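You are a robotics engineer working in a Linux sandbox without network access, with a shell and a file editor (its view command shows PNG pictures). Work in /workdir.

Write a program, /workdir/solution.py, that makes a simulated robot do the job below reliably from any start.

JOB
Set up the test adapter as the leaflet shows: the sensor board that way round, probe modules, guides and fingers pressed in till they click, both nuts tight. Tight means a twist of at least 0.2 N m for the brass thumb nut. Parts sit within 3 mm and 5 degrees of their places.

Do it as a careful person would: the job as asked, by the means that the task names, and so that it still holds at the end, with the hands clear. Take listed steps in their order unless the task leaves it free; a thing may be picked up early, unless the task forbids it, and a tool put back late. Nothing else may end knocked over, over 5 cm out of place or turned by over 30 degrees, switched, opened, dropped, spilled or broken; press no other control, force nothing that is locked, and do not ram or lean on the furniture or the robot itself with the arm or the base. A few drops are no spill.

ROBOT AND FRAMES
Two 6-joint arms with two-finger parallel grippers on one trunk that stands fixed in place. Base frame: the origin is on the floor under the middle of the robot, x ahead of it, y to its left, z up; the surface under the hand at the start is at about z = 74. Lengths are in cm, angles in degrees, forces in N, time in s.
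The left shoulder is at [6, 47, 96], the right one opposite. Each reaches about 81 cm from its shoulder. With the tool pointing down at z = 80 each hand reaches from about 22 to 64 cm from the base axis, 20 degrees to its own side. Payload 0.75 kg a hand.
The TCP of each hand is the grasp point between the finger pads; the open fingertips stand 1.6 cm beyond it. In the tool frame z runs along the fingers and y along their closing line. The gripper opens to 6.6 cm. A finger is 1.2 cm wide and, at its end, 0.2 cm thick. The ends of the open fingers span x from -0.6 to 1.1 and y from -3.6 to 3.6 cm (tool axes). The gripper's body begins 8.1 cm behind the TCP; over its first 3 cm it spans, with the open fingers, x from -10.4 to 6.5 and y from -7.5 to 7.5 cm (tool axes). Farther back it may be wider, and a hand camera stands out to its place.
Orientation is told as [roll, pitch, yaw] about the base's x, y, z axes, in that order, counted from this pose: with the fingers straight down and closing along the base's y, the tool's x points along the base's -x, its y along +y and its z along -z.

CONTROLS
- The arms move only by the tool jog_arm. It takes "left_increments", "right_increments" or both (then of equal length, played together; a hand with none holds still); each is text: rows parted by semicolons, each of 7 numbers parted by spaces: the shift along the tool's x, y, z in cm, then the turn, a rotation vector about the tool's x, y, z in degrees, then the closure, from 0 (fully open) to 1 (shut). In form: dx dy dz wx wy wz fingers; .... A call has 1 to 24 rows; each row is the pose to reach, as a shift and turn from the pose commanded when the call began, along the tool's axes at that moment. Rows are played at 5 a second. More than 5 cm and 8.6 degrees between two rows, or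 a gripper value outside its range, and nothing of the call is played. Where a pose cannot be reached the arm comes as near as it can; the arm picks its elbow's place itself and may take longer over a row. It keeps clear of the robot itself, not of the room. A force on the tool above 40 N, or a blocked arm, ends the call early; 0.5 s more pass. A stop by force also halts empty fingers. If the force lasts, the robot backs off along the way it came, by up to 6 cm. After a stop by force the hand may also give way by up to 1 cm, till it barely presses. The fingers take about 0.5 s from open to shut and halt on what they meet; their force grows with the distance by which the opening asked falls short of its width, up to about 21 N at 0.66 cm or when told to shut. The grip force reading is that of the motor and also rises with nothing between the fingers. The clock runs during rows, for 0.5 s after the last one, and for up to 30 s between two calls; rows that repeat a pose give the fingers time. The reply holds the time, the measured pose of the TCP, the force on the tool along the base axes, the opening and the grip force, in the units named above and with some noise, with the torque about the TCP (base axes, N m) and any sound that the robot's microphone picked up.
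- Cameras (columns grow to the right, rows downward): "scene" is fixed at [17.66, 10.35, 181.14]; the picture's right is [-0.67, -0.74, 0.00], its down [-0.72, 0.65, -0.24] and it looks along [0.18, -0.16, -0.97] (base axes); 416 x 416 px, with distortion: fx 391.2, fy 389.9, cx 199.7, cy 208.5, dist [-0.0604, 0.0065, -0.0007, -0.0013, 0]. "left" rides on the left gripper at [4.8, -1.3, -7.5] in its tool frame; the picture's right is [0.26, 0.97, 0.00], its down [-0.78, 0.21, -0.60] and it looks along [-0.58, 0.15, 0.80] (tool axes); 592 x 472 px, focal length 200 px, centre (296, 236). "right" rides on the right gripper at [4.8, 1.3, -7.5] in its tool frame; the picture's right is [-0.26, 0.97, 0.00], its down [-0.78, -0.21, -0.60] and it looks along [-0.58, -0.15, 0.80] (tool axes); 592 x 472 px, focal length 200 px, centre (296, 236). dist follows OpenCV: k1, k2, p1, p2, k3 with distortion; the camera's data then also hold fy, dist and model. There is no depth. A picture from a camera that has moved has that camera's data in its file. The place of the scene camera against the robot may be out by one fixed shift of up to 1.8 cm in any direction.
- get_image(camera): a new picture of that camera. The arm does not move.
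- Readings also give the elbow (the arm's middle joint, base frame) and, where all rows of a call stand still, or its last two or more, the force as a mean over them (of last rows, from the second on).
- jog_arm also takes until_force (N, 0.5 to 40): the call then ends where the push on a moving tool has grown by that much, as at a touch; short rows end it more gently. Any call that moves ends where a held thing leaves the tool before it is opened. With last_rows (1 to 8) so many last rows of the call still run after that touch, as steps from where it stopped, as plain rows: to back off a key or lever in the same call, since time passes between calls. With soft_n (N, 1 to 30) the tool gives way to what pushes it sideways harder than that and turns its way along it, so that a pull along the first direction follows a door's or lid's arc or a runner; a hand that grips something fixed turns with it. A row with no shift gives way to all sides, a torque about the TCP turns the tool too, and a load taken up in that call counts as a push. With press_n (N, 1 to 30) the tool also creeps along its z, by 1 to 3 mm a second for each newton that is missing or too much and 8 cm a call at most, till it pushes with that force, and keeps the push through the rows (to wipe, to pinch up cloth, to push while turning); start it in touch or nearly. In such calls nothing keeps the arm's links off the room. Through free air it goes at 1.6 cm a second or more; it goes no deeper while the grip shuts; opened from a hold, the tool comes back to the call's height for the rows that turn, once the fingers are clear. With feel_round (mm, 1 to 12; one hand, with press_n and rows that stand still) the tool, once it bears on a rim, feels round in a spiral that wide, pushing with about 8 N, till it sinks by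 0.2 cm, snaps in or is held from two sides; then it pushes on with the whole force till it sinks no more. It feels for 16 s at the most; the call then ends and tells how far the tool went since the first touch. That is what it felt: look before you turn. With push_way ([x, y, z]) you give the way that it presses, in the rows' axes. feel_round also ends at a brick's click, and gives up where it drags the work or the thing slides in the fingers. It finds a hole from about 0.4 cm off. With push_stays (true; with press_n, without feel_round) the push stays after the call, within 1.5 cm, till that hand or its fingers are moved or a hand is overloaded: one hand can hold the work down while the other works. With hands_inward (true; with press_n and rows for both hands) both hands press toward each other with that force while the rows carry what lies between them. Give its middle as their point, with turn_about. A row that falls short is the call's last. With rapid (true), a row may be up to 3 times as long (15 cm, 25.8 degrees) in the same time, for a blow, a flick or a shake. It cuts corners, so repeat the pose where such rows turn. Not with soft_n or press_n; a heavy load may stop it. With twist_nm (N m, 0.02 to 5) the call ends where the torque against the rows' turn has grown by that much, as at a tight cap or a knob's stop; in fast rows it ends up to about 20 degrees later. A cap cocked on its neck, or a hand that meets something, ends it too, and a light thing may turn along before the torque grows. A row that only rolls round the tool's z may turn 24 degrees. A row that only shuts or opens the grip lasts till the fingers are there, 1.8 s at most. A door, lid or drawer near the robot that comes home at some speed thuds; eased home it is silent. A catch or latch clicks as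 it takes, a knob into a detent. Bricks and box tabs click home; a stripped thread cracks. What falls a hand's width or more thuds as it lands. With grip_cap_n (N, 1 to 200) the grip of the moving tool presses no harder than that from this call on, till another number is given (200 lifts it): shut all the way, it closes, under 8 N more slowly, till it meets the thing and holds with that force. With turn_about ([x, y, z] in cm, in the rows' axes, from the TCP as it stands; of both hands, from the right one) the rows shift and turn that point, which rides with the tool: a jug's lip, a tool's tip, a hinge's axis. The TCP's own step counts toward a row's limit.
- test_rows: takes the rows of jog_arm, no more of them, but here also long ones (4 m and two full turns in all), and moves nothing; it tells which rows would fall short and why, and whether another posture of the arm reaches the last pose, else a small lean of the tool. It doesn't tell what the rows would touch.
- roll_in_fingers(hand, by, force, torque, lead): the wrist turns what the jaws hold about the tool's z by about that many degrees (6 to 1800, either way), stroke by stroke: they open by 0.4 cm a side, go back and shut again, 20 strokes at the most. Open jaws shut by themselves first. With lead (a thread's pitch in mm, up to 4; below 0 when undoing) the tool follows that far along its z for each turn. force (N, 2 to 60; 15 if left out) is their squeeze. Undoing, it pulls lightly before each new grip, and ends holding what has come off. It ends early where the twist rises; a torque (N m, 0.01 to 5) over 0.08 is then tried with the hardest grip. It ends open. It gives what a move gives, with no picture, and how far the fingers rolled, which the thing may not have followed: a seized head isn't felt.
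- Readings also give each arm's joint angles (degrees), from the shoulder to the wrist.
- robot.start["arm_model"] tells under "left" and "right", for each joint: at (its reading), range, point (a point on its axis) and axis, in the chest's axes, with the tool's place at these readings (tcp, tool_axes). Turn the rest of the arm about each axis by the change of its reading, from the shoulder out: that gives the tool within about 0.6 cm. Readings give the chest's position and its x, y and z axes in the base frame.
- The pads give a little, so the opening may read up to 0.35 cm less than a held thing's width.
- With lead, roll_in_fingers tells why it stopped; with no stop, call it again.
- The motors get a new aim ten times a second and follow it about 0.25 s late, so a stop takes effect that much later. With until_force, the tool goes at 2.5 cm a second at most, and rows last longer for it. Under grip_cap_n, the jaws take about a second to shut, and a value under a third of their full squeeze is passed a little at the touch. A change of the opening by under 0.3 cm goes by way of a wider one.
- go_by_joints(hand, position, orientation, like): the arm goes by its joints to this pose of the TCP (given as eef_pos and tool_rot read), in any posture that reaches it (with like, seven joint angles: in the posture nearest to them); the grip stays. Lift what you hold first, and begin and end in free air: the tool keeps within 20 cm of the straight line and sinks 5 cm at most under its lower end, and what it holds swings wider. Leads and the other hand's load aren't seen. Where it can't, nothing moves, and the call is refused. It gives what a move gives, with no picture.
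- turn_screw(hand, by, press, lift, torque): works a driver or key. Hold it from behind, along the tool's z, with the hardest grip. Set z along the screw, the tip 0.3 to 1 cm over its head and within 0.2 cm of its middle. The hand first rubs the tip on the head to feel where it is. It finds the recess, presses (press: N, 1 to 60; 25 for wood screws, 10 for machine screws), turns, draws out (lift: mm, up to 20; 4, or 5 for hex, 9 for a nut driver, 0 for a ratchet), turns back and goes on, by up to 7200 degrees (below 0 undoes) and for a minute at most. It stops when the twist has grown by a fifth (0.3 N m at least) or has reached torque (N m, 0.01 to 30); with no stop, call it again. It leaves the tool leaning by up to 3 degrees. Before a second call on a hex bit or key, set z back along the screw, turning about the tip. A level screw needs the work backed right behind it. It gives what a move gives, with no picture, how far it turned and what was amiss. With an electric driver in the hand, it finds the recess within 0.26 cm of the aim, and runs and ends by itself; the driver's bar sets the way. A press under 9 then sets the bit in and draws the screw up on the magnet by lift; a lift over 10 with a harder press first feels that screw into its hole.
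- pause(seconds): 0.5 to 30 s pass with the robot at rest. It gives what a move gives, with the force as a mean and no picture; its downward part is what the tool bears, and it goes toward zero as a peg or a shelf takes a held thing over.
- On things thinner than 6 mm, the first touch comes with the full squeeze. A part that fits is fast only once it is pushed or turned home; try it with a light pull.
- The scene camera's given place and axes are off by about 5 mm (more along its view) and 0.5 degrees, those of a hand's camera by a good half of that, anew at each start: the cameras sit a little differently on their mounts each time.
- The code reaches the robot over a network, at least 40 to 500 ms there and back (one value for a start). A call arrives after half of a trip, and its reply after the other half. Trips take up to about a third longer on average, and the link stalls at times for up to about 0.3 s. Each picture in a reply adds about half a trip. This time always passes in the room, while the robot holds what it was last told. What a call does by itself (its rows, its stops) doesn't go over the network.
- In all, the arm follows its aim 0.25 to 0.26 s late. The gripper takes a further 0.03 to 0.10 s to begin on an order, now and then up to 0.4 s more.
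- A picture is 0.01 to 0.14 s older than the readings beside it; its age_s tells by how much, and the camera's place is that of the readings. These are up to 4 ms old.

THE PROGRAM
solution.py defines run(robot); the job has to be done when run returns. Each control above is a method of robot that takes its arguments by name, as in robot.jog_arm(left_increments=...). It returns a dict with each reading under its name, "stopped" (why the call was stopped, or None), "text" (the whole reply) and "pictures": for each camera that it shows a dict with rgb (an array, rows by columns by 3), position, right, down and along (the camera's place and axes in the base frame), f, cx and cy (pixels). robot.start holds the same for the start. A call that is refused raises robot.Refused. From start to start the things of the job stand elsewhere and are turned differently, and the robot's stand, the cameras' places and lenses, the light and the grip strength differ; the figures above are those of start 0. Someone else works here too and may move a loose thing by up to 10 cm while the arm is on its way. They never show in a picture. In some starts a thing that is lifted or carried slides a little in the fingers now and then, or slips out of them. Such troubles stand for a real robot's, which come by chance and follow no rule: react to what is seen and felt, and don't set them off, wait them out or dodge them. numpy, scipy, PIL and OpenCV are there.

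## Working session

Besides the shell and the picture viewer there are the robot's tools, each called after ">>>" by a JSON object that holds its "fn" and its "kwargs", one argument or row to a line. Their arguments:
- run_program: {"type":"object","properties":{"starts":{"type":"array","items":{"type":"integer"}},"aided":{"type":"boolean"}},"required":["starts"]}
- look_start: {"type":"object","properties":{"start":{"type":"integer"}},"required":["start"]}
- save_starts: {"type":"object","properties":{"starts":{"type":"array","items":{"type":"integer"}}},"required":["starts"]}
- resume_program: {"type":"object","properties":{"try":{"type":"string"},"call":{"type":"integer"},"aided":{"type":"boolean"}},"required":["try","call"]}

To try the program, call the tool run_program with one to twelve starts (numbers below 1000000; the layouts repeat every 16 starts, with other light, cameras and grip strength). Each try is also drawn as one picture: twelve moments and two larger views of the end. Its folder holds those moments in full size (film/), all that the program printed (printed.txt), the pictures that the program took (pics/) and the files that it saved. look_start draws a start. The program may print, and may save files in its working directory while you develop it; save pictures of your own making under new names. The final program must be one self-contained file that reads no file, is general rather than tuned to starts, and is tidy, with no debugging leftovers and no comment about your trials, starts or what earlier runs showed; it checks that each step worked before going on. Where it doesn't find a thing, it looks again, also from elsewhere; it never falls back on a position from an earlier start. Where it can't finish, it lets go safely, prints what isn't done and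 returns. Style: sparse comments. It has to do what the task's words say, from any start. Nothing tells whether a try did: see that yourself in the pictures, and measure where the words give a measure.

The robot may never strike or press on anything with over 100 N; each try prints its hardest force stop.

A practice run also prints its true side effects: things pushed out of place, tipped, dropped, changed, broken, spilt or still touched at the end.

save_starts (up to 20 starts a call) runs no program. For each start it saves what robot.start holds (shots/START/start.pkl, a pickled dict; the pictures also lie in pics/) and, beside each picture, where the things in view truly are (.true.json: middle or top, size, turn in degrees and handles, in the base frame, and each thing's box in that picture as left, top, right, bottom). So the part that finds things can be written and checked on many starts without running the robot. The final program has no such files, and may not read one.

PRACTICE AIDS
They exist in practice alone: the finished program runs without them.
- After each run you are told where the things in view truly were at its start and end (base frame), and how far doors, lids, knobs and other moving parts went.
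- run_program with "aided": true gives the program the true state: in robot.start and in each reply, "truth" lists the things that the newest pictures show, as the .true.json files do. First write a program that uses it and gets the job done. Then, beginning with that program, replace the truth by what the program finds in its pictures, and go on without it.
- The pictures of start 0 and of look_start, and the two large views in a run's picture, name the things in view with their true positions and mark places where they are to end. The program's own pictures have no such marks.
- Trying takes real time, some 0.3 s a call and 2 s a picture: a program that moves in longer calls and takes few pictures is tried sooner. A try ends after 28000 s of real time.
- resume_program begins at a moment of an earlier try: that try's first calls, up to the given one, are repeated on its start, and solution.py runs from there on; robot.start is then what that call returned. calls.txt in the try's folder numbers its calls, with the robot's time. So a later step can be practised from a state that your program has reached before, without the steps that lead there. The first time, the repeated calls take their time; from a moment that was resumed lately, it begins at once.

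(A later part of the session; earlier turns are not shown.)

```bash
cd /workdir && cat src/f_bench.py
```

```text
# ---------------------------------------------------------- finding the parts

WORK_AREA = ((53.0, -5.0), (28.0, 52.0))
ASIDE = frame((24, -56, 100), leaning(-25, 5))
BASE_VIEWS = (((-6.5, -10, 16), 30, 15), ((-4.5, -4, 14), 0, 35), ((-1.5, -12, 12), 80, 30))
SWEEP = ((48, -11), (48, 6), (50, -30), (66, -36), (50, 26), (34, -22), (34, -2), (34, 20), (64, 22), (45, -48))
TOPS = {TRAY: 1.2, STAND: 4.2, BASE: 0.0, CARRIER: PLATE, BOARD: 0.16, BAR: BRIDGE}
ALONE = [('mat', rim((0, 0), np.full(2, 4.0), 1.0), 4.0)]
GROUND = dict.fromkeys((CARRIER, BOARD, BAR), TABLE + 1.2)


def colour_match(view, thing, pose):
    """How well the picture shows a thing's own colour at that pose."""
    colour, points, _ = thing.rest.spots[0]
    points = apply(pose @ inv(thing.rest.pose), points)
    points = points[view.sees(view.project(points))]
    return tint(view, colour, points[None])[0] if len(points) else 0.0


class Bench:
    """Keeps track of the things on the table, looks for them, and leads the hands clear of them."""

    def __init__(self, robot):
        self.robot, self.things, self.heard, self.misses = robot, [], [], []
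        self.arms = [Arm(robot, side, self.heard) for side in ('left', 'right')]
        self.hold = self.active = self.rig = self.scene = None
        self.scene_shift = np.zeros(3)

    def every(self, kind):
        return [thing for thing in self.things if thing.kind is kind]

    def placed(self, *skip):
        skip += (self.hold.thing,) if self.hold else ()
        return [(thing.kind.shape, thing.pose) for thing in self.things
                if thing not in skip and not thing.astray and not (thing.holder and thing.holder.astray)]

    def in_view(self, *skip):
        return self.placed(*skip) + ([(self.hold.thing.kind.shape, self.hold.place)] if self.hold else [])

    def go(self, arm, T):
        """Travels to T at the lowest height that keeps the hand and its load clear."""
        if self.active not in (None, arm):
            self.go(self.active, sided(self.active.side, ASIDE))
        self.active = arm
        if arm.lost:
            arm.regain()
        room, hold = Room(self.placed()), self.hold
        parts = [TIP_CORNERS] + ([apply(hold.pose, skin(hold.thing.kind.shape)[::5])] if hold else [])
        hang = max(pose[2, 3] - apply(pose, np.vstack(parts))[:, 2].min() for pose in (arm.pose, T))

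        def leeway(q):
            pose = forward(arm.side, q + arm.errors[:6])
            fingers, body = room.clearance(arm.side, pose, arm.width)
            return min(fingers, body - 0.3, room.distance(hold.thing.kind.shape, pose @ hold.pose) if hold else 1.0)

        wanted = min(1.0, leeway(arm.q) - 0.1, leeway(arm.joints(T)) - 0.1)
        close = norm(gap(arm.pose, T)[:2]) < 3 and norm(gap(arm.pose, T)[3:]) < 20
        best = -np.inf, None
        for floor in (0.0, 81.0, 83.5, 86.0, 89.0, 94.0)[not close:]:
            path = arm.way(T, floor + hang)
            least = min(leeway((a + b) / 2) for a, b in zip(path, path[1:]))
            least = min([least] + [leeway(q) for q in path])
            best = (least, path) if least > best[0] + 0.1 else best
            if least >= wanted:
                break
        dbg('go', arm.side, T[:3, 3], 'floor', floor, 'least %.2f wanted %.2f' % (best[0], wanted), len(path))
        if best[0] < min(wanted, 0.0) - 0.2:
            raise Halt('the %s hand has no free way' % arm.side)
        arm.follow(best[1])

    def widen(self, arm, width):
        """Sets the empty fingers to that width, higher up if something is in their way."""
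        room = Room(self.placed())
        clear = [room.clearance(arm.side, arm.pose, w)[0] for w in np.linspace(arm.width, width, 8)]
        if min(clear) < min(0.25, clear[0] - 0.05):
            dbg('  widen higher', min(clear), clear[0])
            self.go(arm, shifted(arm.pose, max(88 - arm.pose[2, 3], 2) * UP))
        arm.fingers(width, 1)

    def overview(self):
        """A scene picture with both arms out of the way."""
        if self.active:
            self.go(self.active, sided(self.active.side, ASIDE))
        self.active = None
        self.scene = View(self.robot.get_image(camera='scene')['pictures']['scene'])
        self.scene.pose = shifted(self.scene.pose, self.scene_shift)
        return self.scene

    def vantage(self, place, height=21.0):
        """Takes a hand camera over that place on the table; returns the arm, or None if it is out of reach."""
        for arm in sorted(self.arms, key=lambda a: norm(sided(a.side, frame(SHOULDER))[:2, 3] - place) - 8 * (a is self.active)):
            way = unit(np.r_[place - sided(arm.side, frame(SHOULDER))[:2, 3], 0])
            for tilt in (5, 12, 19, 26, 33):
                R = leaning(np.degrees(np.arctan2(way[1], way[0])), tilt)
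                eye = np.r_[place, TABLE + height] - way * height * np.tan(np.radians(tilt + 17))
                T = frame(eye - R @ arm.nominal[:3, 3], R)
                if strain(arm, T) < 2.5 and min(Room(self.placed()).clearance(arm.side, T, OPEN)) > 1.5:
                    self.widen(arm, OPEN)
                    self.go(arm, T)
                    return arm
        return None

    def outlooks(self, places):
        for place in places:
            arm = self.vantage(np.array(place, float))
            if arm:
                yield arm, arm.look(), (place, (14, 14))

    def supports(self, kind, area):
        """The levels on which a thing may lie in that area: height, part of the area, and what carries it."""
        levels = [(z, area, None) for z in {TABLE, GROUND.get(kind, TABLE)}]
        for thing in self.things:
            if thing.kind in TOPS and not thing.astray and kind not in (TRAY, STAND):
                outline = apply(thing.pose, skin(thing.kind.shape))[:, :2]
                low = np.maximum(outline.min(0), np.subtract(*area))
                high = np.minimum(outline.max(0), np.add(*area))
                if (high > low).all():
                    levels.append((thing.pose[2, 3] + TOPS[thing.kind], ((low + high) / 2, (high - low) / 2), thing))
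        return levels

    def proposals(self, view, kind, area, rests, levels):
        """Poses at which the colours fit a thing of that kind and no known thing is in the way, best first."""
        others, found = self.placed(), []
        room, middle = Room(others), skin(kind.shape).mean(0, keepdims=True)
        taken = np.array([np.zeros(3)] + [apply(T, skin(shape).mean(0)) for shape, T in others])
        for rest in rests:
            yaws = np.arange(0, max(rest.span, 1), 6 if np.ptp(skin(kind.shape)) > 10 else 15)
            for z, part, support in levels:
                for score, level in hunt(view, rest.spots, part, z, yaws, 5):
                    pose = level @ rest.pose
                    under = apply(inv(support.pose), level[:3, 3][None]) if support else None
                    if support and distance_to(support.kind.shape, under)[0] > 0.3:
                        continue
                    hidden = any(shape.hides(apply(inv(T), view.pose[:3, 3]), apply(inv(T) @ pose, middle), 0)[0]
                                 for shape, T in others)
                    alone = np.linalg.norm(taken - apply(pose, middle), axis=1).min() > 1.25
                    if score > 0.55 and alone and not hidden and room.distance(kind.shape, pose) > -0.35:
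                        found.append((score, rest, pose))
        return sorted(found, key=lambda option: -option[0])

    def fit(self, arm, view, shape, pose, rest, own, others):
        """Fits a shape that lies near that pose; own is the doubt about it in its level frame."""
        cov = self.rig.doubt(arm, pose) + np.linalg.inv(carried(spread(own), rest.pose))
        return locate(view, shape, pose, np.linalg.inv(cov), others)

    def spot(self, arm, view, kind, area, rests, levels):
        """The thing of that kind that colours and edges bear out best in a hand camera's view: merit, rest and pose."""
        best = 0.0, None, None
        for score, rest, pose in self.proposals(view, kind, area, rests, levels)[:7]:
            turn = 0.01 if not rest.span else 3 if kind in TOPS else 9
            fit = self.fit(arm, view, kind.shape, pose, rest, (0.35, 0.35, 0.05, 0.5, 0.5, turn), self.placed())
            merit = score + fit.share - 0.15 * sum(r is rest and norm(gap(T, pose)[:2]) < 1.2 for r, T in self.misses)
            dbg('  cand', kind.name, kind.rests.index(rest), pose[:3, 3], 'score %.2f share %.2f n %d' % (score, fit.share, fit.count))
            if fit.share > 0.35 and fit.count > 5 and merit > best[0]:
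                best = merit, rest, fit.pose
        dbg(snap('spot', view, [(kind.shape, best[2])] if best[1] else []))
        return best

    def seek(self, arm, view, kind, area, rests, levels):
        """Looks for a thing in that view, and closer if in doubt; returns a margin (over 0 if sure), its rest and pose."""
        (merit, rest, pose), least = self.spot(arm, view, kind, area, rests, levels), 1.6
        if 1.15 < merit and (merit < least or len(rests) > 1):
            arm = self.vantage(pose[:2, 3], 24.0 if kind in TOPS else 17.0)
            if arm:
                area, least = (pose[:2, 3], (2.5, 2.5)), 1.48
                merit, rest, pose = self.spot(arm, arm.look(), kind, area, rests, [(z, area, on) for z, _, on in levels])
        return merit - least, rest, pose

    def shift(self, thing, pose):
        """Moves a thing in the record, with what it holds."""
        for other in self.things:
            if other.holder is thing:
                other.pose = pose @ inv(thing.pose) @ other.pose
        thing.pose = pose

    def find(self, thing):
        """Looks for a thing that has gone astray: near its last place first, then all over the table."""
        kind, last = thing.kind, thing.pose[:2, 3]
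        around = [last + step for step in ((0, 0), (-9, 0), (0, -10), (0, 10), (7, 0))]
        distinct = kind not in TOPS and kind.rests[0].spots[0][0] in HUES
        best = -0.3 * distinct, None, None
        for places in (around, sorted(SWEEP, key=lambda place: norm(place - last))):
            for arm, view, area in self.outlooks(places):
                best = max(best, self.seek(arm, view, kind, area, kind.rests, self.supports(kind, area)), key=lambda f: f[0])
                if best[0] > 0:
                    break
            margin, rest, pose = best
            if rest:
                thing.rest, thing.astray, thing.fumbles = rest, False, thing.fumbles + 2 * (margin <= 0)
                return self.shift(thing, min((pose @ turn for turn in kind.turns[:1 if kind.round else 2]),
                                             key=lambda T: norm(between(thing.pose, T)[3:])))
        raise Halt('the %s is nowhere to be seen' % kind.name)

    def sight(self, arm, thing):
        """Measures a thing, with its holder, from close by; marks it as astray if it isn't there."""
        view, main = arm.look(), thing.holder or thing
        shape, kids = Shape().add(main.kind.shape), [other for other in self.things if other.holder is main]
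        for kid in kids:
            shape.add(kid.kind.shape, apply(inv(main.pose), kid.pose[:3, 3]))
        tip, turn = (0.12 if main.rest is main.kind.rests[0] else 2.0), (2.0 if main.kind in TOPS else 6.0)
        fit = self.fit(arm, view, shape, main.pose, main.rest,
                       (0.6, 0.6, 0.04, tip, tip, turn if main.rest.span else 0.01), self.placed(main, *kids))
        match = colour_match(view, thing, fit.pose @ inv(main.pose) @ thing.pose)
        dbg('sight', thing.kind.name, 'share %.2f n %d tint %.2f' % (fit.share, fit.count, match), between(main.pose, fit.pose), snap('sight', view, [(shape, fit.pose)]))
        if fit.share < (0.42 if kids or main.kind in TOPS else 0.3) or (match < 0.2 and not kids):
            main.astray = True
            self.misses.append((main.rest, main.pose))
            raise Halt('the %s is not where it was' % main.kind.name)
        self.shift(main, fit.pose)
        if match < 0.2:
            thing.astray, thing.holder = True, None
            raise Halt('the %s is not in its holder' % thing.kind.name)

    def calibrate(self, base):
        self.rig = Rig(self.arms, base)
        for arm in self.arms:
            known, good = self.rig.learn_mount(arm, self.robot.start['pictures'][arm.side]), 0
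            for place, heading, tilt in BASE_VIEWS * 2:
                T = sided(arm.side, frame(place, leaning(heading, tilt)))
                self.go(arm, shifted(T, self.rig.base()[:3, 3]))
                picture = self.robot.get_image(camera=arm.side)['pictures'][arm.side]
                known = known or self.rig.learn_mount(arm, picture)
                good += self.rig.learn_base(arm, arm.view_of(picture), BASE.shape) is not None
                dbg('calib', arm.side, known, good, arm.errors, self.rig.state[24:])
                if good == len(BASE_VIEWS):
                    break
            if good < 2:
                raise Halt('the %s camera cannot make out the base plate' % arm.side)
        self.scene_shift = (self.rig.base()[:3, 3] - base[:3, 3]) * [1, 1, 0]
        self.scene.pose = shifted(self.scene.pose, self.scene_shift)

    def add(self, kind, pose):
        thing = Thing(kind, pose if kind.round or len(kind.turns) < 2 or abs(yaw_of(pose)) < 90 else pose @ kind.turns[1])
        self.things.append(thing)
        dbg('found', kind.name, pose[:3, 3], '%.1f' % yaw_of(thing.pose))
        return thing

    def fill(self, view, holder, places, kinds, height):
        """Shares the kinds out among a holder's places by the colours seen there."""
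        spots = apply(holder.pose, places[:, None] + patch((0, 0), (1.0, 1.0), height))
        match = np.array([tint(view, kind.rests[0].spots[0][0], spots) for kind in kinds])
        for k, i in zip(*linear_sum_assignment(-match)):
            self.things.append(Thing(kinds[k], holder.pose @ frame(places[i]), holder))
        dbg('fill', [(kinds[k].name[:3], i, '%.2f' % match[k, i]) for k, i in zip(*linear_sum_assignment(-match))])

    def survey(self):
        """Finds the base plate, calibrates the arms on it, and finds every part."""
        for arm in self.arms:
            self.go(arm, sided(arm.side, ASIDE))
        for _ in range(3):
            found = self.proposals(self.overview(), BASE, WORK_AREA, BASE.rests, [(TABLE, WORK_AREA, None)])
            if found and found[0][0] > 0.8:
                break
        if not found:
            raise Halt('the base plate is nowhere to be seen')
        base = self.add(BASE, found[0][2])
        self.calibrate(base.pose)
        base.pose = self.rig.base()
        behind = base.pose[:2, 3] + (14, 0), (8, 25)
        for score, pose in hunt(self.scene, LEAFLET.rests[0].spots, behind, TABLE, np.arange(-30, 31, 4)):
            if score > 0.7:
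                self.add(LEAFLET, pose)
        missing, hints = [TRAY, STAND, CARRIER, BOARD, BAR, NUT, NUT], []
        for kind in list(missing):
            found = self.proposals(self.scene, kind, WORK_AREA, kind.rests[:1], [(GROUND.get(kind, TABLE), WORK_AREA, None)])
            dbg('scene', kind.name, ['%.2f' % f[0] for f in found])
            if found and found[0][0] > 0.8:
                self.stock(self.scene, self.add(kind, found[0][2]))
                missing.remove(kind)
            elif found:
                hints.append(found[0][2][:2, 3])
        for kind in (SHORT_SLEEVE, TALL_SLEEVE):
            missing += 2 * [kind]
            hints += [pose[:2, 3] for _, pose in hunt(self.scene, kind.rests[0].spots + ALONE, WORK_AREA, TABLE, [0], 2)]
        dbg(snap('scene', self.scene, self.placed()), hints)
        for arm, view, area in self.outlooks(
                place for place in hints + list(SWEEP) + list(np.add(SWEEP, (4, 7)))
                if min(norm(thing.pose[:2, 3] - place) for thing in self.things) > 1.5):
            kinds = list(dict.fromkeys(missing))
            while kinds:
                searches = {kind: (arm, view, kind, area, kind.rests[:1], [(GROUND.get(kind, TABLE), area, None)]) for kind in kinds}
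                merits = {kind: self.spot(*search)[0] for kind, search in searches.items()}
                best = max(merits, key=merits.get)
                margin, _, pose = self.seek(*searches[best])
                if margin > 0:
                    self.stock(view, self.add(best, pose))
                    missing.remove(best)
                kinds = [kind for kind in kinds if merits[kind] > 1.15 and kind in missing and (margin > 0 or kind is not best)]
            if not missing:
                return
        raise Halt('not found: ' + ', '.join(kind.name for kind in missing))

    def stock(self, view, thing):
        if thing.kind is TRAY:
            self.fill(view, thing, POCKETS, 2 * [RED, BLUE, YELLOW, GUIDE], 0.9)
        if thing.kind is STAND:
            self.fill(view, thing, STANDS, [WHITE_PIN, WHITE_PIN, ORANGE_PIN], 1.2)
```

```bash
cd /workdir && cat src/g_hands.py
```

```text
# ------------------------------------------------------- picking and carrying

class Hold:
    """A planned or made grip on a thing; pose is the thing's in the tool's frame, and goal where it is to go.

    With a rest, the goal is a place on the table on the way; without, it is the seat in the base plate's frame.
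    """

    def __init__(self, arm, thing, grip, source, goal, rest=None):
        self.arm, self.thing, self.grip, self.source, self.goal, self.rest = arm, thing, grip, source, goal, rest
        self.pose, self.anchor, self.turned, self.tries = inv(grip.pose), None, 0.0, 0

    @property
    def place(self):
        return self.arm.pose @ self.pose

    def tool(self, T):
        return T @ inv(self.pose)


class Hands(Bench):
    """Chooses grips, picks things up and puts them down."""

    def stances(self, thing, pose, grips, spare, rise, pivot=0.0):
        """For each arm and grip that suit the thing at that pose: the cost, the tool's pose and no rest."""
        room = Room(self.placed(thing) + [(thing.kind.shape, pose)])
        found = {(arm, grip): stance(arm, thing.kind, pose, grip, room, spare, rise, pivot=pivot)
                 for arm in self.arms for grip in grips}
        return {key: (cost + key[1].cost, T, None) for key, (cost, T) in found.items() if T is not None}

    def cheapest(self, thing, pose, ends, bound=np.inf):
        """Of the grips that suit the end of a move, the best for the thing at that pose too: its cost and the move."""
        room, best = Room(self.placed(thing) + [(thing.kind.shape, pose)]), (bound, None)
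        for (arm, grip), (cost, there, rest) in sorted(ends.items(), key=lambda item: item[1][0]):
            if cost < best[0]:
                more, here = stance(arm, thing.kind, pose, grip, room, 1.2, 4, best[0] - cost)
                if here is not None:
                    best = cost + more, Hold(arm, thing, grip, here, there @ inv(grip.level.pose), rest)
        return best if best[1] else (np.inf, None)

    def free_places(self, thing, rest):
        """Poses on the bare mat, well clear of the other things."""
        room, poses = Room(self.placed(thing)), []
        outline = apply(rest.pose, skin(thing.kind.shape)[::7]) * [1, 1, 0]
        outline = np.vstack([outline + step for step in corners((-1.5, 1.5), (-1.5, 1.5), (0,))])
        for place in corners(np.arange(29, 52, 4.4), np.arange(-30, 31, 5), (TABLE,)):
            for yaw in range(0, max(rest.span, 1), 30):
                level = frame(place, rz(yaw))
                if apply(level, outline)[:, 0].min() > 23 and tint(self.scene, 'mat', apply(level, outline)[None])[0] > 0.9 \
                        and room.distance(thing.kind.shape, level @ rest.pose) > 3.5:
                    poses.append(level @ rest.pose)
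        return poses

    def relay(self, thing, onward, bounds):
        """Ends of moves on the table, for the arms and grips in bounds, from which the onward moves can be made.

        onward holds the ends of these for each way to lie; an end has to cost less than its bound.
        """
        ends, bounds, base = {}, dict(bounds), self.rig.base()
        for rest in [rest for rest in onward if rest.steady and onward[rest] and bounds]:
            for pose in self.free_places(thing, rest):
                more = 0.02 * (norm(gap(pose, thing.pose)[:2]) + norm(gap(pose, base)[:2]))
                more += self.cheapest(thing, pose, onward[rest], max(bounds.values()) - more)[0]
                room = Room(self.placed(thing) + [(thing.kind.shape, pose)])
                for (arm, grip), bound in bounds.items():
                    if more + grip.cost < bound:
                        cost, T = stance(arm, thing.kind, pose, grip.level, room, 1.2, 4, bound - more - grip.cost)
                        if T is not None:
                            ends[arm, grip] = more + grip.cost + cost, T, rest
                            bounds[arm, grip] = ends[arm, grip][0] - 0.1
            if ends:
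                break
        return ends

    def salvage(self, thing):
        """A move by any grip, for a thing that lies awkwardly; it has no goal yet."""
        found = self.stances(thing, thing.pose, rough_grips(thing.kind.shape, thing.rest), 0.6, 4)
        if not found:
            raise Halt('no grip gets at the %s' % thing.kind.name)
        (arm, grip), (_, T, _) = min(found.items(), key=lambda item: item[1][0] + 0.3 * item[0][1].width)
        dbg('salvage', arm.side, grip.heading, grip.tilt, grip.width)
        return Hold(arm, thing, grip, T, None, thing.rest)

    def plan(self, thing, seat):
        """The next move of a thing: to its seat, or else to a place on the table from which it can go on."""
        if thing.fumbles > 1 and thing.holder is None and thing.kind not in TOPS:
            return self.salvage(thing)
        base, rests = self.rig.base(), thing.kind.rests
        goal = base @ shifted(seat.pose, seat.release * UP)

        def at_seat(rest):
            return self.stances(thing, goal, [grip for grip in rest.grips if not grip.cant], 0.3,
                                seat.entry + 2 - seat.release, 5.0 * (seat.way == 'click'))

        cost, hold = self.cheapest(thing, thing.pose, at_seat(thing.rest))
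        dbg('plan', thing.kind.name, 'direct %.2f' % cost, hold and (hold.arm.side, hold.grip.heading, hold.grip.tilt))
        if hold:
            hold.goal = shifted(inv(base) @ hold.goal, -seat.release * UP)
        if cost < 4.3:
            return hold
        bound, onward = np.clip(cost - 2.5, 4.3, 25), {rest: at_seat(rest) for rest in rests}
        if not any(onward.values()):
            raise Halt('no hand gets to the seat of the %s' % thing.kind.name)
        starts = {key: bound - start[0] + key[1].cost
                  for key, start in self.stances(thing, thing.pose, thing.rest.grips, 1.2, 4).items()}
        hold = self.cheapest(thing, thing.pose, self.relay(thing, onward, starts))[1] or hold
        for rest in [rest for rest in [thing.rest] + rests[1:2] if rest.steady and starts]:
            if hold is None:
                ends = self.relay(thing, onward, {(arm, grip): 16 for arm in self.arms for grip in rest.grips})
                hold = self.cheapest(thing, thing.pose, self.relay(thing, {rest: ends}, starts))[1]
        if hold is None:
            return self.salvage(thing)
        dbg(hold.rest and say('  staged', rests.index(hold.rest), hold.arm.side, hold.grip.heading, hold.grip.tilt, hold.grip.cant, hold.goal[:3, 3], '%.0f' % yaw_of(hold.goal @ inv(hold.rest.pose))))
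        return hold

    def opening(self, arm, T, widths, margin):
        """The widest of these openings at which the fingers have room."""
        room, widths = Room(self.placed()), np.minimum(widths, OPEN)
        clear = np.array([room.clearance(arm.side, T, width)[0] for width in widths])
        return widths[clear >= min(margin, clear[0] - 0.03)].max()

    def pick(self, hold, lift):
        arm, thing, grip = hold.arm, hold.thing, hold.grip
        own, T = inv(thing.pose) @ hold.source, hold.source
        width = self.opening(arm, T, grip.width + np.array([1.2, 1.7, 2.2]) - 0.6 * grip.rough, 0.4)
        thing.fumbles += 1
        self.widen(arm, width)
        for _ in range(2):
            self.go(arm, shifted(T, 4 * UP))
            if not grip.rough:
                self.sight(arm, thing)
            T, before = thing.pose @ own, T
            if norm(gap(before, T)[:2]) < 0.9:
                break
        if strain(arm, T) == np.inf or min(Room(self.placed()).clearance(arm.side, T, width - 0.2)) < -0.25:
            raise Halt('the %s needs another grip' % thing.kind.name)
        arm.slide(arm.hover(T, PAD, 1.8, 0.16))
        arm.fingers(0, 4)
        dbg('grip', '%.2f of %.2f' % (arm.width, grip.width), gap(T, arm.pose))
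        if grip.rough and arm.width > 0.3:
            grip.width = arm.width + 0.2
        if not -0.5 < arm.width - grip.width < 0.25:
            thing.astray = arm.width < 0.5 or thing.holder is None
            self.misses.append((thing.rest, thing.pose))
            arm.fingers(width)
            raise Halt('the grip on the %s went wrong' % thing.kind.name)
        hold.pose = shifted(inv(grip.pose), (apply(inv(arm.pose) @ T, PAD) - PAD) * [1, 0, 1])
        self.hold, thing.holder, thing.fumbles = hold, None, 0
        arm.move(shifted(arm.pose, lift * UP), 1.5)
        self.inspect(arm.look())

    def inspect(self, view):
        """Measures how the thing sits between the pads, where it can slide and pivot."""
        hold, pad = self.hold, frame(PAD)
        if hold.arm.width < hold.grip.width - 0.9:
            raise Halt('the %s has left the fingers' % hold.thing.kind.name)
        if hold.grip.rough:
            return
        own = hold.grip.pose @ pad
        step = between(pad, hold.pose @ own) * [1, 0, 1, 0, 1, 0]
        step[:3] = step[:3] if hold.anchor is None else hold.anchor
        prior = nudge(pad, step) @ inv(own)

        def measure(slide, pivot, twist=0.25):
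            cov = np.linalg.inv(carried(spread(slide, 0.03, slide, twist, pivot, twist), inv(pad) @ prior))
            cov[4:, 4:] += np.diag([(hold.grip.cant / 2) ** 2, 4.0 * hold.grip.cornered])
            return locate(view, hold.thing.kind.shape, hold.arm.pose @ prior, np.linalg.inv(cov), self.placed())

        fit = first = measure(*((0.14, 1.5) if hold.anchor is None else (0.06, 4.0)))
        for play in ((0.4, 10.0), (0.25, 15.0, 6.0), (0.5, 30.0)):
            other = measure(*play)
            fit = other if other.share > fit.share + 0.1 and other.count > fit.count else fit
            if fit.share > 0.62:
                break
        hold.pose = inv(hold.arm.pose) @ fit.pose
        step = between(pad, hold.pose @ own)
        hold.turned = norm(step[3:])
        if fit is not first or hold.anchor is None:
            hold.anchor = step[:3] * [1, 0, 1]
        dbg('  held %.2f %.2f n %d' % (first.share, fit.share, fit.count), step, hold.arm.width, snap('held', view, [(hold.thing.kind.shape, fit.pose)]))

    def let_go(self, pose):
        """Opens the fingers as far as there is room and draws the hand back; the thing is then at that pose."""
        hold, arm = self.hold, self.hold.arm
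        width = self.opening(arm, arm.pose, hold.grip.width + np.array([0.5, 0.8, 1.1, 1.4]), 0.15)
        arm.fingers(width)
        dbg('  release %.2f %.2f' % (width, arm.width))
        if arm.width > width + 0.15:
            arm.fingers(arm.width + 0.4)
        hold.thing.pose, hold.thing.rest, self.hold = pose, hold.rest or hold.thing.kind.rests[0], None
        away = shifted(arm.pose, 2 * UP - 2 * arm.pose[:3, 2])
        try:
            arm.move(away, 1.5)
        except Halt:  # the robot may halt as the fingers lose touch with the thing
            arm.move(away, 1.5)

    def put_down(self):
        """Sets the held thing on the table: level, or as it hangs if it has turned too far in the fingers."""
        hold, arm = self.hold, self.hold.arm

        def on_table():
            planned, T = hold.goal @ hold.grip.level.pose, hold.tool(hold.goal)
            if hold.grip.cant or strain(arm, T) > strain(arm, planned) + 3 or norm(gap(planned, T)[3:]) > 15:
                T = planned
            lowest = apply(T, np.vstack([TIP_CORNERS, apply(hold.pose, skin(hold.thing.kind.shape))]))[:, 2].min()
            return shifted(T, (TABLE - lowest) * UP)

        self.go(arm, shifted(on_table(), 2.5 * UP))
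        self.inspect(arm.look())
        arm.slide(arm.hover(on_table(), PAD, 0.8, 0.4) + 0.12)
        dbg('put', gap(arm.pose, on_table()), arm.reply[arm.side + '_ft_force'])
        askew = norm(gap(hold.goal, hold.place)[3:5]) > 20 + abs(hold.grip.cant)
        hold.thing.astray = askew or hold.grip.rough or not hold.rest.steady
        self.let_go(shifted(hold.goal, (hold.place - hold.goal)[:3, 3] * [1, 1, 0]))

    def set_aside(self):
        """Puts the held thing on the table, where the hand can get at it again with ease."""
        hold, room = self.hold, Room(self.placed())
        handy, kind = sided(hold.arm.side, frame((38, -14, TABLE))), hold.thing.kind
        for rest in [hold.rest] if hold.grip.rough else sorted(kind.rests, key=lambda rest: not rest.steady):
            for pose in sorted(self.free_places(hold.thing, rest), key=lambda T: norm(gap(T, handy)[:2])):
                T = stance(hold.arm, kind, pose, hold.grip.level, room, 1.2, 4, 2.5, 10.0)[1]
                if T is not None:
                    hold.goal, hold.rest = T @ inv(hold.grip.level.pose), rest
                    return self.put_down()
        raise Halt('there is no room for the %s' % kind.name)

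    def recover(self):
        """Brings the hand into free air after a mishap and notes whether it still holds anything."""
        arm, hold = self.active, self.hold
        if arm is None:
            return
        arm.take(self.robot.pause(seconds=1.0))
        if hold and arm.width < hold.grip.width - 0.9:
            hold.thing.pose, hold.thing.astray, self.hold = hold.place, True, None
        if hold is None and arm.closure == 1 and arm.width > 0.4:
            arm.fingers(arm.width + 1)
        on_stud = self.hold and norm(hold.place[:2, 3] - self.rig.base()[:2, 3]) < 11
        rise = self.rig.base()[2, 3] + STUD_TOP + hold.thing.kind.foot + 1.2 - hold.place[2, 3] if on_stud else 0
        arm.move(shifted(arm.pose, np.clip(max(rise, 83 - arm.pose[2, 3]), 1.5, 11) * UP), 1.2)
        if self.hold:
            self.inspect(arm.look())
```

```bash
cd /workdir && cat src/h_job.py
```

```text
# -------------------------------------------------------------------- the job

PROBES = ((0, 0), (0, 0), (-0.12, 0), (0.12, 0), (0, 0.12), (0, -0.12), (-0.24, 0), (0.24, 0), (0, 0.24), (0, -0.24))
NUDGES = ((4, 0), (7, 0), (6, 4), (6, -4), (8, 0))
SHOVES = ((4, 0), (7, 0), (10, 0), (10, -5), (13, 0), (13, 5), (13, -4), (16, 0), (16, 7), (16, -5), (20, 0))
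NAIL = np.array([1.0, 0.0, 1.68])
RIDGE = np.array([0.0, 0.0, 1.6])
TIGHT = 0.26
ATTEMPTS = 9


class Job(Hands):
    """Carries out the leaflet's steps."""

    def __init__(self, robot):
        super().__init__(robot)
        self.mark = self.unheard = 0

    def clicked(self):
        """Whether the part in work has clicked and not come loose again."""
        return self.heard[self.mark:][-1:] == ['snap']

    def line_up(self, arm, view, seat):
        """The base plate's pose in this view, told by the part that has the seat's hole."""
        base = self.every(BASE)[0]
        T = self.rig.learn_base(arm, view, BASE.shape, self.in_view(base))
        T = self.rig.base() if T is None else T
        for thing in self.things:
            thing.pose = self.rig.base() @ inv(base.pose) @ thing.pose if thing.done else thing.pose
        base.pose = self.rig.base()
        dbg('  base', between(base.pose, T))
        if seat.host:
            host = self.every(seat.host)[0]
            own = inv(base.pose) @ host.pose
            fit = refine(view, host.kind.shape, T @ own, T @ own, spread(0.1, 0.1, 0.04, 0.15, 0.15, 0.3),
                         self.in_view(host), (4, 3, 2, 2))
            dbg('  host %.2f' % fit.share, between(T @ own, fit.pose))
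            T = fit.pose @ inv(own) if fit.share > 0.4 else T
        return T

    def take_aim(self, seat):
        """Measures the held part and its seat in one picture; returns the part's goal."""
        view = self.hold.arm.look()
        goal = self.line_up(self.hold.arm, view, seat) @ self.hold.goal
        self.inspect(view)
        return goal

    def offset(self, goal, point):
        return apply(self.hold.place, point) - apply(goal, point)

    def across(self, probe):
        """A level shift that is told outward from the shoulder and to the left of that."""
        out = self.hold.arm.outward(self.hold.arm.pose)
        return probe[0] * out + probe[1] * np.cross(UP, out)

    def enter(self, seat, foot, tipped=np.eye(4)):
        """Pecks with the part's foot till it sinks into its hole; returns the goal and the sideways aim."""
        hold, arm = self.hold, self.hold.arm
        self.go(arm, hold.tool(shifted(self.rig.base() @ hold.goal @ tipped, (seat.entry + 2) * UP)))
        goal = self.take_aim(seat)
        for k, probe in enumerate(PROBES):
            aside = self.across(probe) + seat.beyond * unit(arm.pose[:3, 2] * [1, 1, 0])
            T = hold.tool(shifted(goal @ tipped, aside + seat.entry * UP))
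            if strain(arm, T) > 4 + strain(arm, goal @ hold.grip.pose) or hold.turned > (8 if hold.grip.cornered else 30):
                raise Halt('the %s has turned too far in the fingers' % seat.kind.name)
            arm.slide(arm.hover(T, apply(hold.pose, foot), 0.6, 0.06) + seat.reach)
            dbg('land', probe, self.offset(goal, foot) - seat.entry * UP, arm.reply[arm.side + '_ft_force'][2], between(goal @ tipped, hold.place)[3:])
            q, on_aim = arm.q, norm((self.offset(goal, foot) - aside)[:2]) < 0.45
            for down, outward in NUDGES:
                if on_aim and self.offset(goal, foot)[2] > seat.entry - seat.depth:
                    arm.push(q, down, outward, apply(hold.place, foot))
                    on_aim = self.offset(goal, foot)[2] < seat.entry + 0.07 + 0.03 * k
                    dbg('   push', down, outward, self.offset(goal, foot) - seat.entry * UP, arm.reply[arm.side + '_ft_force'][2])
            felt, enough = seat.entry - self.offset(goal, foot)[2], seat.depth / (1 if seat.entry > 1 else 2)
            goal = self.take_aim(seat)
            seen, lean = self.offset(goal, foot), lean_of(inv(goal @ tipped) @ hold.place)
            dbg('   seen', seen - seat.entry * UP, 'lean %.1f' % lean)
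            if self.clicked() or min(felt, (seat.entry - seen[2]) / 0.7) > enough and norm(seen[:2]) < 0.45 and lean < 7:
                return goal, seen * [1, 1, 0] / 2
        raise Halt('the %s does not go into its hole' % seat.kind.name)

    def lower(self, seat, goal, aside, height):
        """Leads the held part down its studs or hole; where it catches, it is lifted a little and led down anew."""
        hold, arm = self.hold, self.hold.arm

        def above():
            return hold.place[2, 3] - goal[2, 3]

        for probe in PROBES[1:6]:
            if any(probe):
                arm.move(shifted(arm.pose, 0.7 * UP), 0.6)
            for h in np.linspace(above(), height, int(max(above() - height, 0) / 1.6) + 2)[1:]:
                arm.move(hold.tool(shifted(goal, aside + self.across(probe) + h * UP)), 0.6)
                dbg('  lower %.2f' % h, gap(goal, hold.place), arm.reply[arm.side + '_ft_force'])
                if above() - h + 0.05 * arm.reply[arm.side + '_ft_force'][2] > 0.85:
                    break
            if above() < height + 0.7 or self.clicked():
                return
        if above() > seat.entry - 0.6 or seat.way != 'span':
            raise Halt('the %s jams' % seat.kind.name)

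    def bear(self, arm, shoves, travel, keep=3.5):
        """Pushes down, and to and fro, ever harder till it clicks or the hand has sunk that far; then eases off to keep."""
        q, floor = arm.q, arm.pose[2, 3] - travel
        point = apply(arm.pose, PAD)
        for down, outward in shoves:
            if self.clicked() or arm.pose[2, 3] < floor:
                break
            arm.push(q, down, outward, point)
            dbg('   bear', down, outward, apply(arm.pose, PAD) - point, arm.reply[arm.side + '_ft_force'])
        arm.push(arm.q, keep, 0, point)

    def click(self, seat):
        hold = self.hold
        goal, aside = self.enter(seat, -seat.kind.foot * UP)
        if seat.entry > 1.5:
            self.lower(seat, goal, aside, 0.3)
        self.bear(hold.arm, SHOVES, hold.place[2, 3] - goal[2, 3] + 0.6, seat.keep)
        if not self.clicked():
            raise Halt('the %s does not click' % seat.kind.name)

    def slip_on(self, seat):
        self.lower(seat, *self.enter(seat, np.zeros(3)), seat.release)

    def span(self, seat):
        """Puts a plate on both studs: the hole near the hand first, then the far one."""
        hold, arm = self.hold, self.hold.arm
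        side = 1 if apply(hold.grip.pose, PAD - (0, 0, 2))[1] > 0 else -1
        hinge = frame((0, side * STUD, 0))

        def tipped(lift, swing=0.0):
            return hinge @ frame(turn=rz(swing) @ rx(-side * lift)) @ inv(hinge)

        goal, aside = self.enter(seat, hinge[:3, 3], tipped(3))
        bias = 0.0
        for swing in (0, 0, 0.6, -0.6, 1.2, -1.2, 1.8, -1.8):
            arm.move(hold.tool(shifted(goal @ tipped(2.5, swing - bias), aside + (seat.entry - 0.7) * UP)), 0.5)
            arm.move(hold.tool(shifted(goal @ tipped(-0.3, swing - bias), aside + (seat.entry - 0.8) * UP)), 0.5)
            bias += 0.6 * (between(goal, hold.place)[5] - swing)
            goal = self.take_aim(seat)
            dbg('level', swing, '%.2f' % bias, self.offset(goal, hinge[:3, 3]) - seat.entry * UP, self.offset(goal, -hinge[:3, 3]) - seat.entry * UP)
            if self.offset(goal, -hinge[:3, 3])[2] < seat.entry - 0.4:
                return self.lower(seat, goal, aside, seat.release)
        raise Halt('the %s does not go over the far stud' % seat.kind.name)

    def examine(self, seat):
        """Looks at a part that was let go over its seat; returns its pose in the seat's frame."""
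        thing, arm = seat.thing, self.active
        if arm is None or norm(gap(arm.pose, thing.pose)[:2]) > 16:
            arm = self.vantage(thing.pose[:2, 3], 22.0)
        if arm is None:
            raise Halt('no camera gets a view of the %s' % thing.kind.name)
        view = arm.look()
        thing.astray = True
        goal = self.line_up(arm, view, seat) @ seat.pose
        goal = min((goal @ turn for turn in thing.kind.turns), key=lambda T: norm(between(T, thing.pose)[3:]))
        tip, turn = (1.5, 0.7) if thing.kind in TOPS else (3.0, 0.01 if thing.kind.round else 3.0)
        top = min(seat.entry + 0.3, gap(goal, thing.pose)[2] + (2.5 if thing.kind in TOPS else 0.9))
        tries = [(goal, 0.2)] + [(shifted(goal, h * UP), 0.35) for h in np.arange(0.5, top, 0.7)]
        if seat.entry < 1:
            tries += [(goal @ frame((0, 0, -0.2), rot(lean)) @ frame(0.7 * UP), 0.2)
                      for lean in ((11, 0, 0), (-11, 0, 0), (22, 0, 0), (-22, 0, 0), (0, 12, 0), (0, -12, 0))]
        fits = [locate(view, thing.kind.shape, T, spread(0.1, 0.1, up, tip, tip, turn), self.placed()) for T, up in tries]
        fit = max(fits, key=lambda f: min(1.0, f.count / 8) * f.share + 0.07 * (f is fits[0])
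                  + 0.2 * colour_match(view, thing, f.pose))
        dbg('examine', ['%.2f' % f.share for f in fits], '%d' % fit.count, 'tint %.2f' % colour_match(view, thing, fit.pose), between(goal, fit.pose), self.heard[self.mark:], snap('examine', view, [(thing.kind.shape, fit.pose)]))
        if fit.share + 0.4 * min(colour_match(view, thing, fit.pose), 0.5) < 0.52:
            seat.filled = False
            raise Halt('the %s is not on its seat' % thing.kind.name)
        thing.pose, thing.astray = fit.pose, False
        return inv(goal) @ fit.pose

    def press(self, seat, spot):
        """Presses on a spot of a part with the shut fingers."""
        thing = seat.thing
        room, point, options = Room(self.placed(thing)), apply(thing.pose, spot), []
        for arm in self.arms:
            for heading in range(-180, 180, 15):
                for tilt in range(15, 48, 4):
                    R = leaning(heading, tilt)
                    T = frame(point - R @ NAIL, R)
                    options.append((max(strain(arm, T), strain(arm, shifted(T, 2 * UP))) + (tilt / 35) ** 4
                                    + (arm is not self.active), arm, T))
        options = sorted(options, key=lambda option: option[0])[:40]
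        cost, arm, T = min(((cost + tightness(*np.subtract(room.clearance(arm.side, shifted(T, -0.4 * UP), 0.0), 0.15)), arm, T)
                            for cost, arm, T in options), key=lambda option: option[0])
        dbg('press', arm.side, '%.2f' % cost, '%.0f %.0f' % (yaw_of(T @ frame(turn=DOWN)), 180 - lean_of(T)))
        if cost == np.inf:
            raise Halt('no finger gets to the %s' % thing.kind.name)
        self.widen(arm, 0.0)
        self.go(arm, shifted(T, 2.2 * UP))
        self.examine(seat)
        T = shifted(T, apply(thing.pose, spot) - point)
        if norm(apply(thing.pose, spot) - point) < 0.6:
            arm.slide(arm.hover(T, NAIL, 0.7, 0.12) + 0.1)
            dbg('  touch', gap(T, arm.pose), arm.reply[arm.side + '_ft_force'])
            self.bear(arm, SHOVES[:3], 1.6)
        arm.move(shifted(arm.pose, 2 * UP - 1.5 * arm.pose[:3, 2]), 1.0)
        self.widen(arm, 3.0)

    def finish(self, seat):
        """Checks a part that was let go, and presses it down where it hangs on a stud."""
        kind = seat.kind
        for attempt in range(4):
            off = self.examine(seat)
            if kind is NUT:
                return self.tighten(seat)
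            if seat.way == 'click':
                if self.clicked():
                    return
                break
            ends = [np.array([0, y, TOPS[kind]]) for y in (-7.7, 7.7)] if seat.way == 'span' \
                else [np.array([0.65 * kind.round, 0, skin(kind.shape)[:, 2].max()])]
            high = max(ends, key=lambda spot: apply(off, spot)[2])
            if norm(off[:2, 3]) > 0.5:
                break
            if apply(off, high)[2] - high[2] < 0.25 and lean_of(off) < 4.5 + 3 * (kind not in TOPS):
                return
            if attempt < 3:
                seat.filled = False
                self.press(seat, high)
                seat.filled = True
        seat.filled = False
        raise Halt('the %s does not sit right' % kind.name)

    def tighten(self, seat):
        """Turns the nut down stroke by stroke, till the wrist feels it tight on the bar."""
        nut, room, options = seat.thing, Room(self.placed(seat.thing)), []
        low = self.rig.base() @ seat.pose
        for arm in self.arms:
            ahead = np.degrees(np.arctan2(*(low[:2, 3] - sided(arm.side, frame(SHOULDER))[:2, 3])[::-1]))
            for grip in NUT.rests[0].grips[:7]:
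                good = [h for h in ahead + np.arange(-55, 56, 5) if all(
                    strain(arm, frame(low[:3, 3] + up * UP, rz(h)) @ grip.pose) < 3.5 for up in (-0.2, 1.5))
                    and min(room.clearance(arm.side, frame(low[:3, 3], rz(h)) @ grip.pose, 3.6)) > 0.2]
                if len(good) > 4 and np.ptp(good) < 5 * len(good):
                    options.append((np.ptp(good) - 2.5 * grip.tilt, arm, grip, good[-1], good[0]))
        if not options:
            raise Halt('no hand can turn the nut')
        _, arm, grip, first, last = max(options, key=lambda option: option[0])
        place, heights, twists, peaks = nut.pose[:3, 3].copy(), [], [], []
        dbg('tighten', arm.side, grip.tilt, first, last)

        def arc(start, end, sink):
            path = [arm.q]
            for h in np.linspace(start, end, int(abs(end - start) / 7.2) + 2)[1:]:
                path.append(arm.joints(frame(place - sink * UP, rz(h)) @ grip.pose, path[-1]))
            return path[1:]

        T = frame(place, rz(first)) @ grip.pose
        self.widen(arm, 3.7)
        self.go(arm, shifted(T, 2.5 * UP))
        for stroke in range(int(4500 / (first - last))):
            stalled = len(heights) > 6 and heights[-6] - place[2] < 0.08
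            near = place[2] - low[2, 3] < (0.5 if stalled else 0.27)
            if stroke % 3 == 0 or near:
                view = arm.look()
                low = self.line_up(arm, view, seat) @ seat.pose
                fit = locate(view, NUT.shape, frame(np.r_[low[:2, 3], place[2]]), spread(0.06, 0.06, 0.15, 0.7, 0.7, 0.01))
                if fit.share > 0.4:
                    place, nut.pose = np.r_[(low[:2, 3] + fit.pose[:2, 3]) / 2, fit.pose[2, 3]], fit.pose
                dbg('stroke', stroke, 'h %.2f share %.2f' % (place[2] - low[2, 3], fit.share), stroke % 9 or snap('nut', view, [(NUT.shape, fit.pose)]))
            if stroke == 0:
                arm.slide(arm.hover(frame(place, rz(first)) @ grip.pose, PAD, 1.5, 0.15))
            heights.append(place[2])
            if len(heights) > 12 and heights[-12] - place[2] < 0.05:
                break
            steps = np.linspace(first, last, int((first - last) / 14) + 2 if near else 2)
            for start, end in zip(steps, steps[1:]):
                arm.follow(arc(start, end, 0.12), 0.0 if start == first else None)
                twists.append(arm.reply[arm.side + '_moment'] @ arm.pose[:3, 2] / arm.pose[2, 2])
            peaks.append(near * (max(twists[1 - len(steps):]) - np.median(twists)))
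            dbg(near and say('    tw', np.array(twists[1 - len(steps):]), 'peak %.2f' % peaks[-1], arm.width))
            if sum(peak > TIGHT for peak in peaks[-3:]) > 1:
                arm.follow([arm.q], 3.7)
                arm.move(shifted(arm.pose, 2 * UP - 2 * arm.pose[:3, 2]), 1.5)
                return
            place[2] -= 0.125 * (first - last) / 360 * (not near)
            arm.follow(arc(last, first, 0.0), 3.7)
        raise Halt('the nut does not get tight')

    def fetch(self, seat):
        """Picks the seat's part up, by way of the table where it needs another hand or grip."""
        if seat.thing is None:
            spare = [thing for thing in self.every(seat.kind) if not thing.done]
            seat.thing = max(spare, key=lambda thing: thing.pose[1, 3] * np.sign(seat.pose[1, 3] + 0.1))
        thing = seat.thing
        for _ in range(6):
            if self.hold is None:
                for lost in (thing.holder, thing):
                    if lost and lost.astray:
                        self.find(lost)
                home = self.rig.base() @ seat.pose
                fitted = norm(gap(home, thing.pose)[:2]) < 1
                self.pick(self.plan(thing, seat), max(3.5, thing.kind.foot * bool(thing.holder) + 1.6,
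                                                      fitted * (seat.entry + 1.5 + gap(thing.pose, home)[2])))
            if self.hold.rest is None:
                return
            if self.hold.goal is None:
                self.set_aside()
            else:
                self.put_down()
        raise Halt('the %s cannot be brought to its seat' % thing.kind.name)

    def settle(self, seat):
        """Notes that a part is in its place."""
        seat.thing.done = True
        if seat.kind is not NUT:
            seat.thing.pose = min((self.rig.base() @ seat.pose @ turn for turn in seat.kind.turns),
                                  key=lambda T: norm(between(T, seat.thing.pose)[3:]))

    def install(self, seat):
        for attempt in range(ATTEMPTS):
            dbg('=====', seat.kind.name, seat.pose[:3, 3], 'attempt', attempt, 'call', self.robot.n)
            try:
                if attempt:
                    self.recover()
                    if self.hold and self.hold.rest is None and self.hold.tries > (not seat.kind.rests[0].steady):
                        self.set_aside()
                if not seat.filled:
                    self.fetch(seat)
                    self.mark, self.hold.tries = len(self.heard), self.hold.tries + 1
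                    getattr(self, seat.way)(seat)
                    seat.filled = True
                    self.let_go(self.hold.place)
                self.finish(seat)
                return self.settle(seat)
            except (Halt, self.robot.Refused, np.linalg.LinAlgError) as why:
                print('%s: %s' % (seat.kind.name, why))
                dbg('HALT', why)
        raise Halt('the %s could not be fitted' % seat.kind.name)

    def secure(self, seats):
        """Presses the guides home again if fewer clicks hold than should; a guide that has come out is fitted anew."""
        fast = [seat for seat in seats if seat.way == 'click' and seat.thing and seat.thing.done]

        def lacking():
            return len(fast) - self.heard.count('snap') + self.heard.count('pop') - self.unheard

        for seat in 2 * [seat for seat in reversed(fast) if seat.kind is GUIDE and not self.every(BAR)[0].done]:
            if lacking() > 0:
                dbg('===== secure guide', seat.pose[:3, 3], 'attempt 0 call', self.robot.n)
                try:
                    self.mark = len(self.heard)
                    self.press(seat, RIDGE)
                    self.settle(seat)
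                except (Halt, self.robot.Refused) as why:
                    print(why)
                    dbg('HALT', why)
                    self.recover()
                if not seat.filled:
                    seat.thing.done = False
                    self.install(seat)
        self.unheard += lacking()

    def withdraw(self):
        """Puts down what is held and takes the hands away."""
        for action in (self.recover, lambda: self.hold and self.set_aside(),
                       lambda: self.active and self.go(self.active, sided(self.active.side, ASIDE))):
            try:
                action()
            except (Halt, self.robot.Refused) as why:
                print(why)


def run(robot):
    job, seats = Job(robot), sum(leaflet_steps(), [])
    try:
        job.survey()
        for seat in seats:
            job.install(seat)
            job.secure(seats)
    except Exception as why:
        print('Stopped: %s. Not done: %s.' % (why, ', '.join(
            seat.kind.name for seat in seats if not (seat.thing and seat.thing.done))))
    job.withdraw()
```

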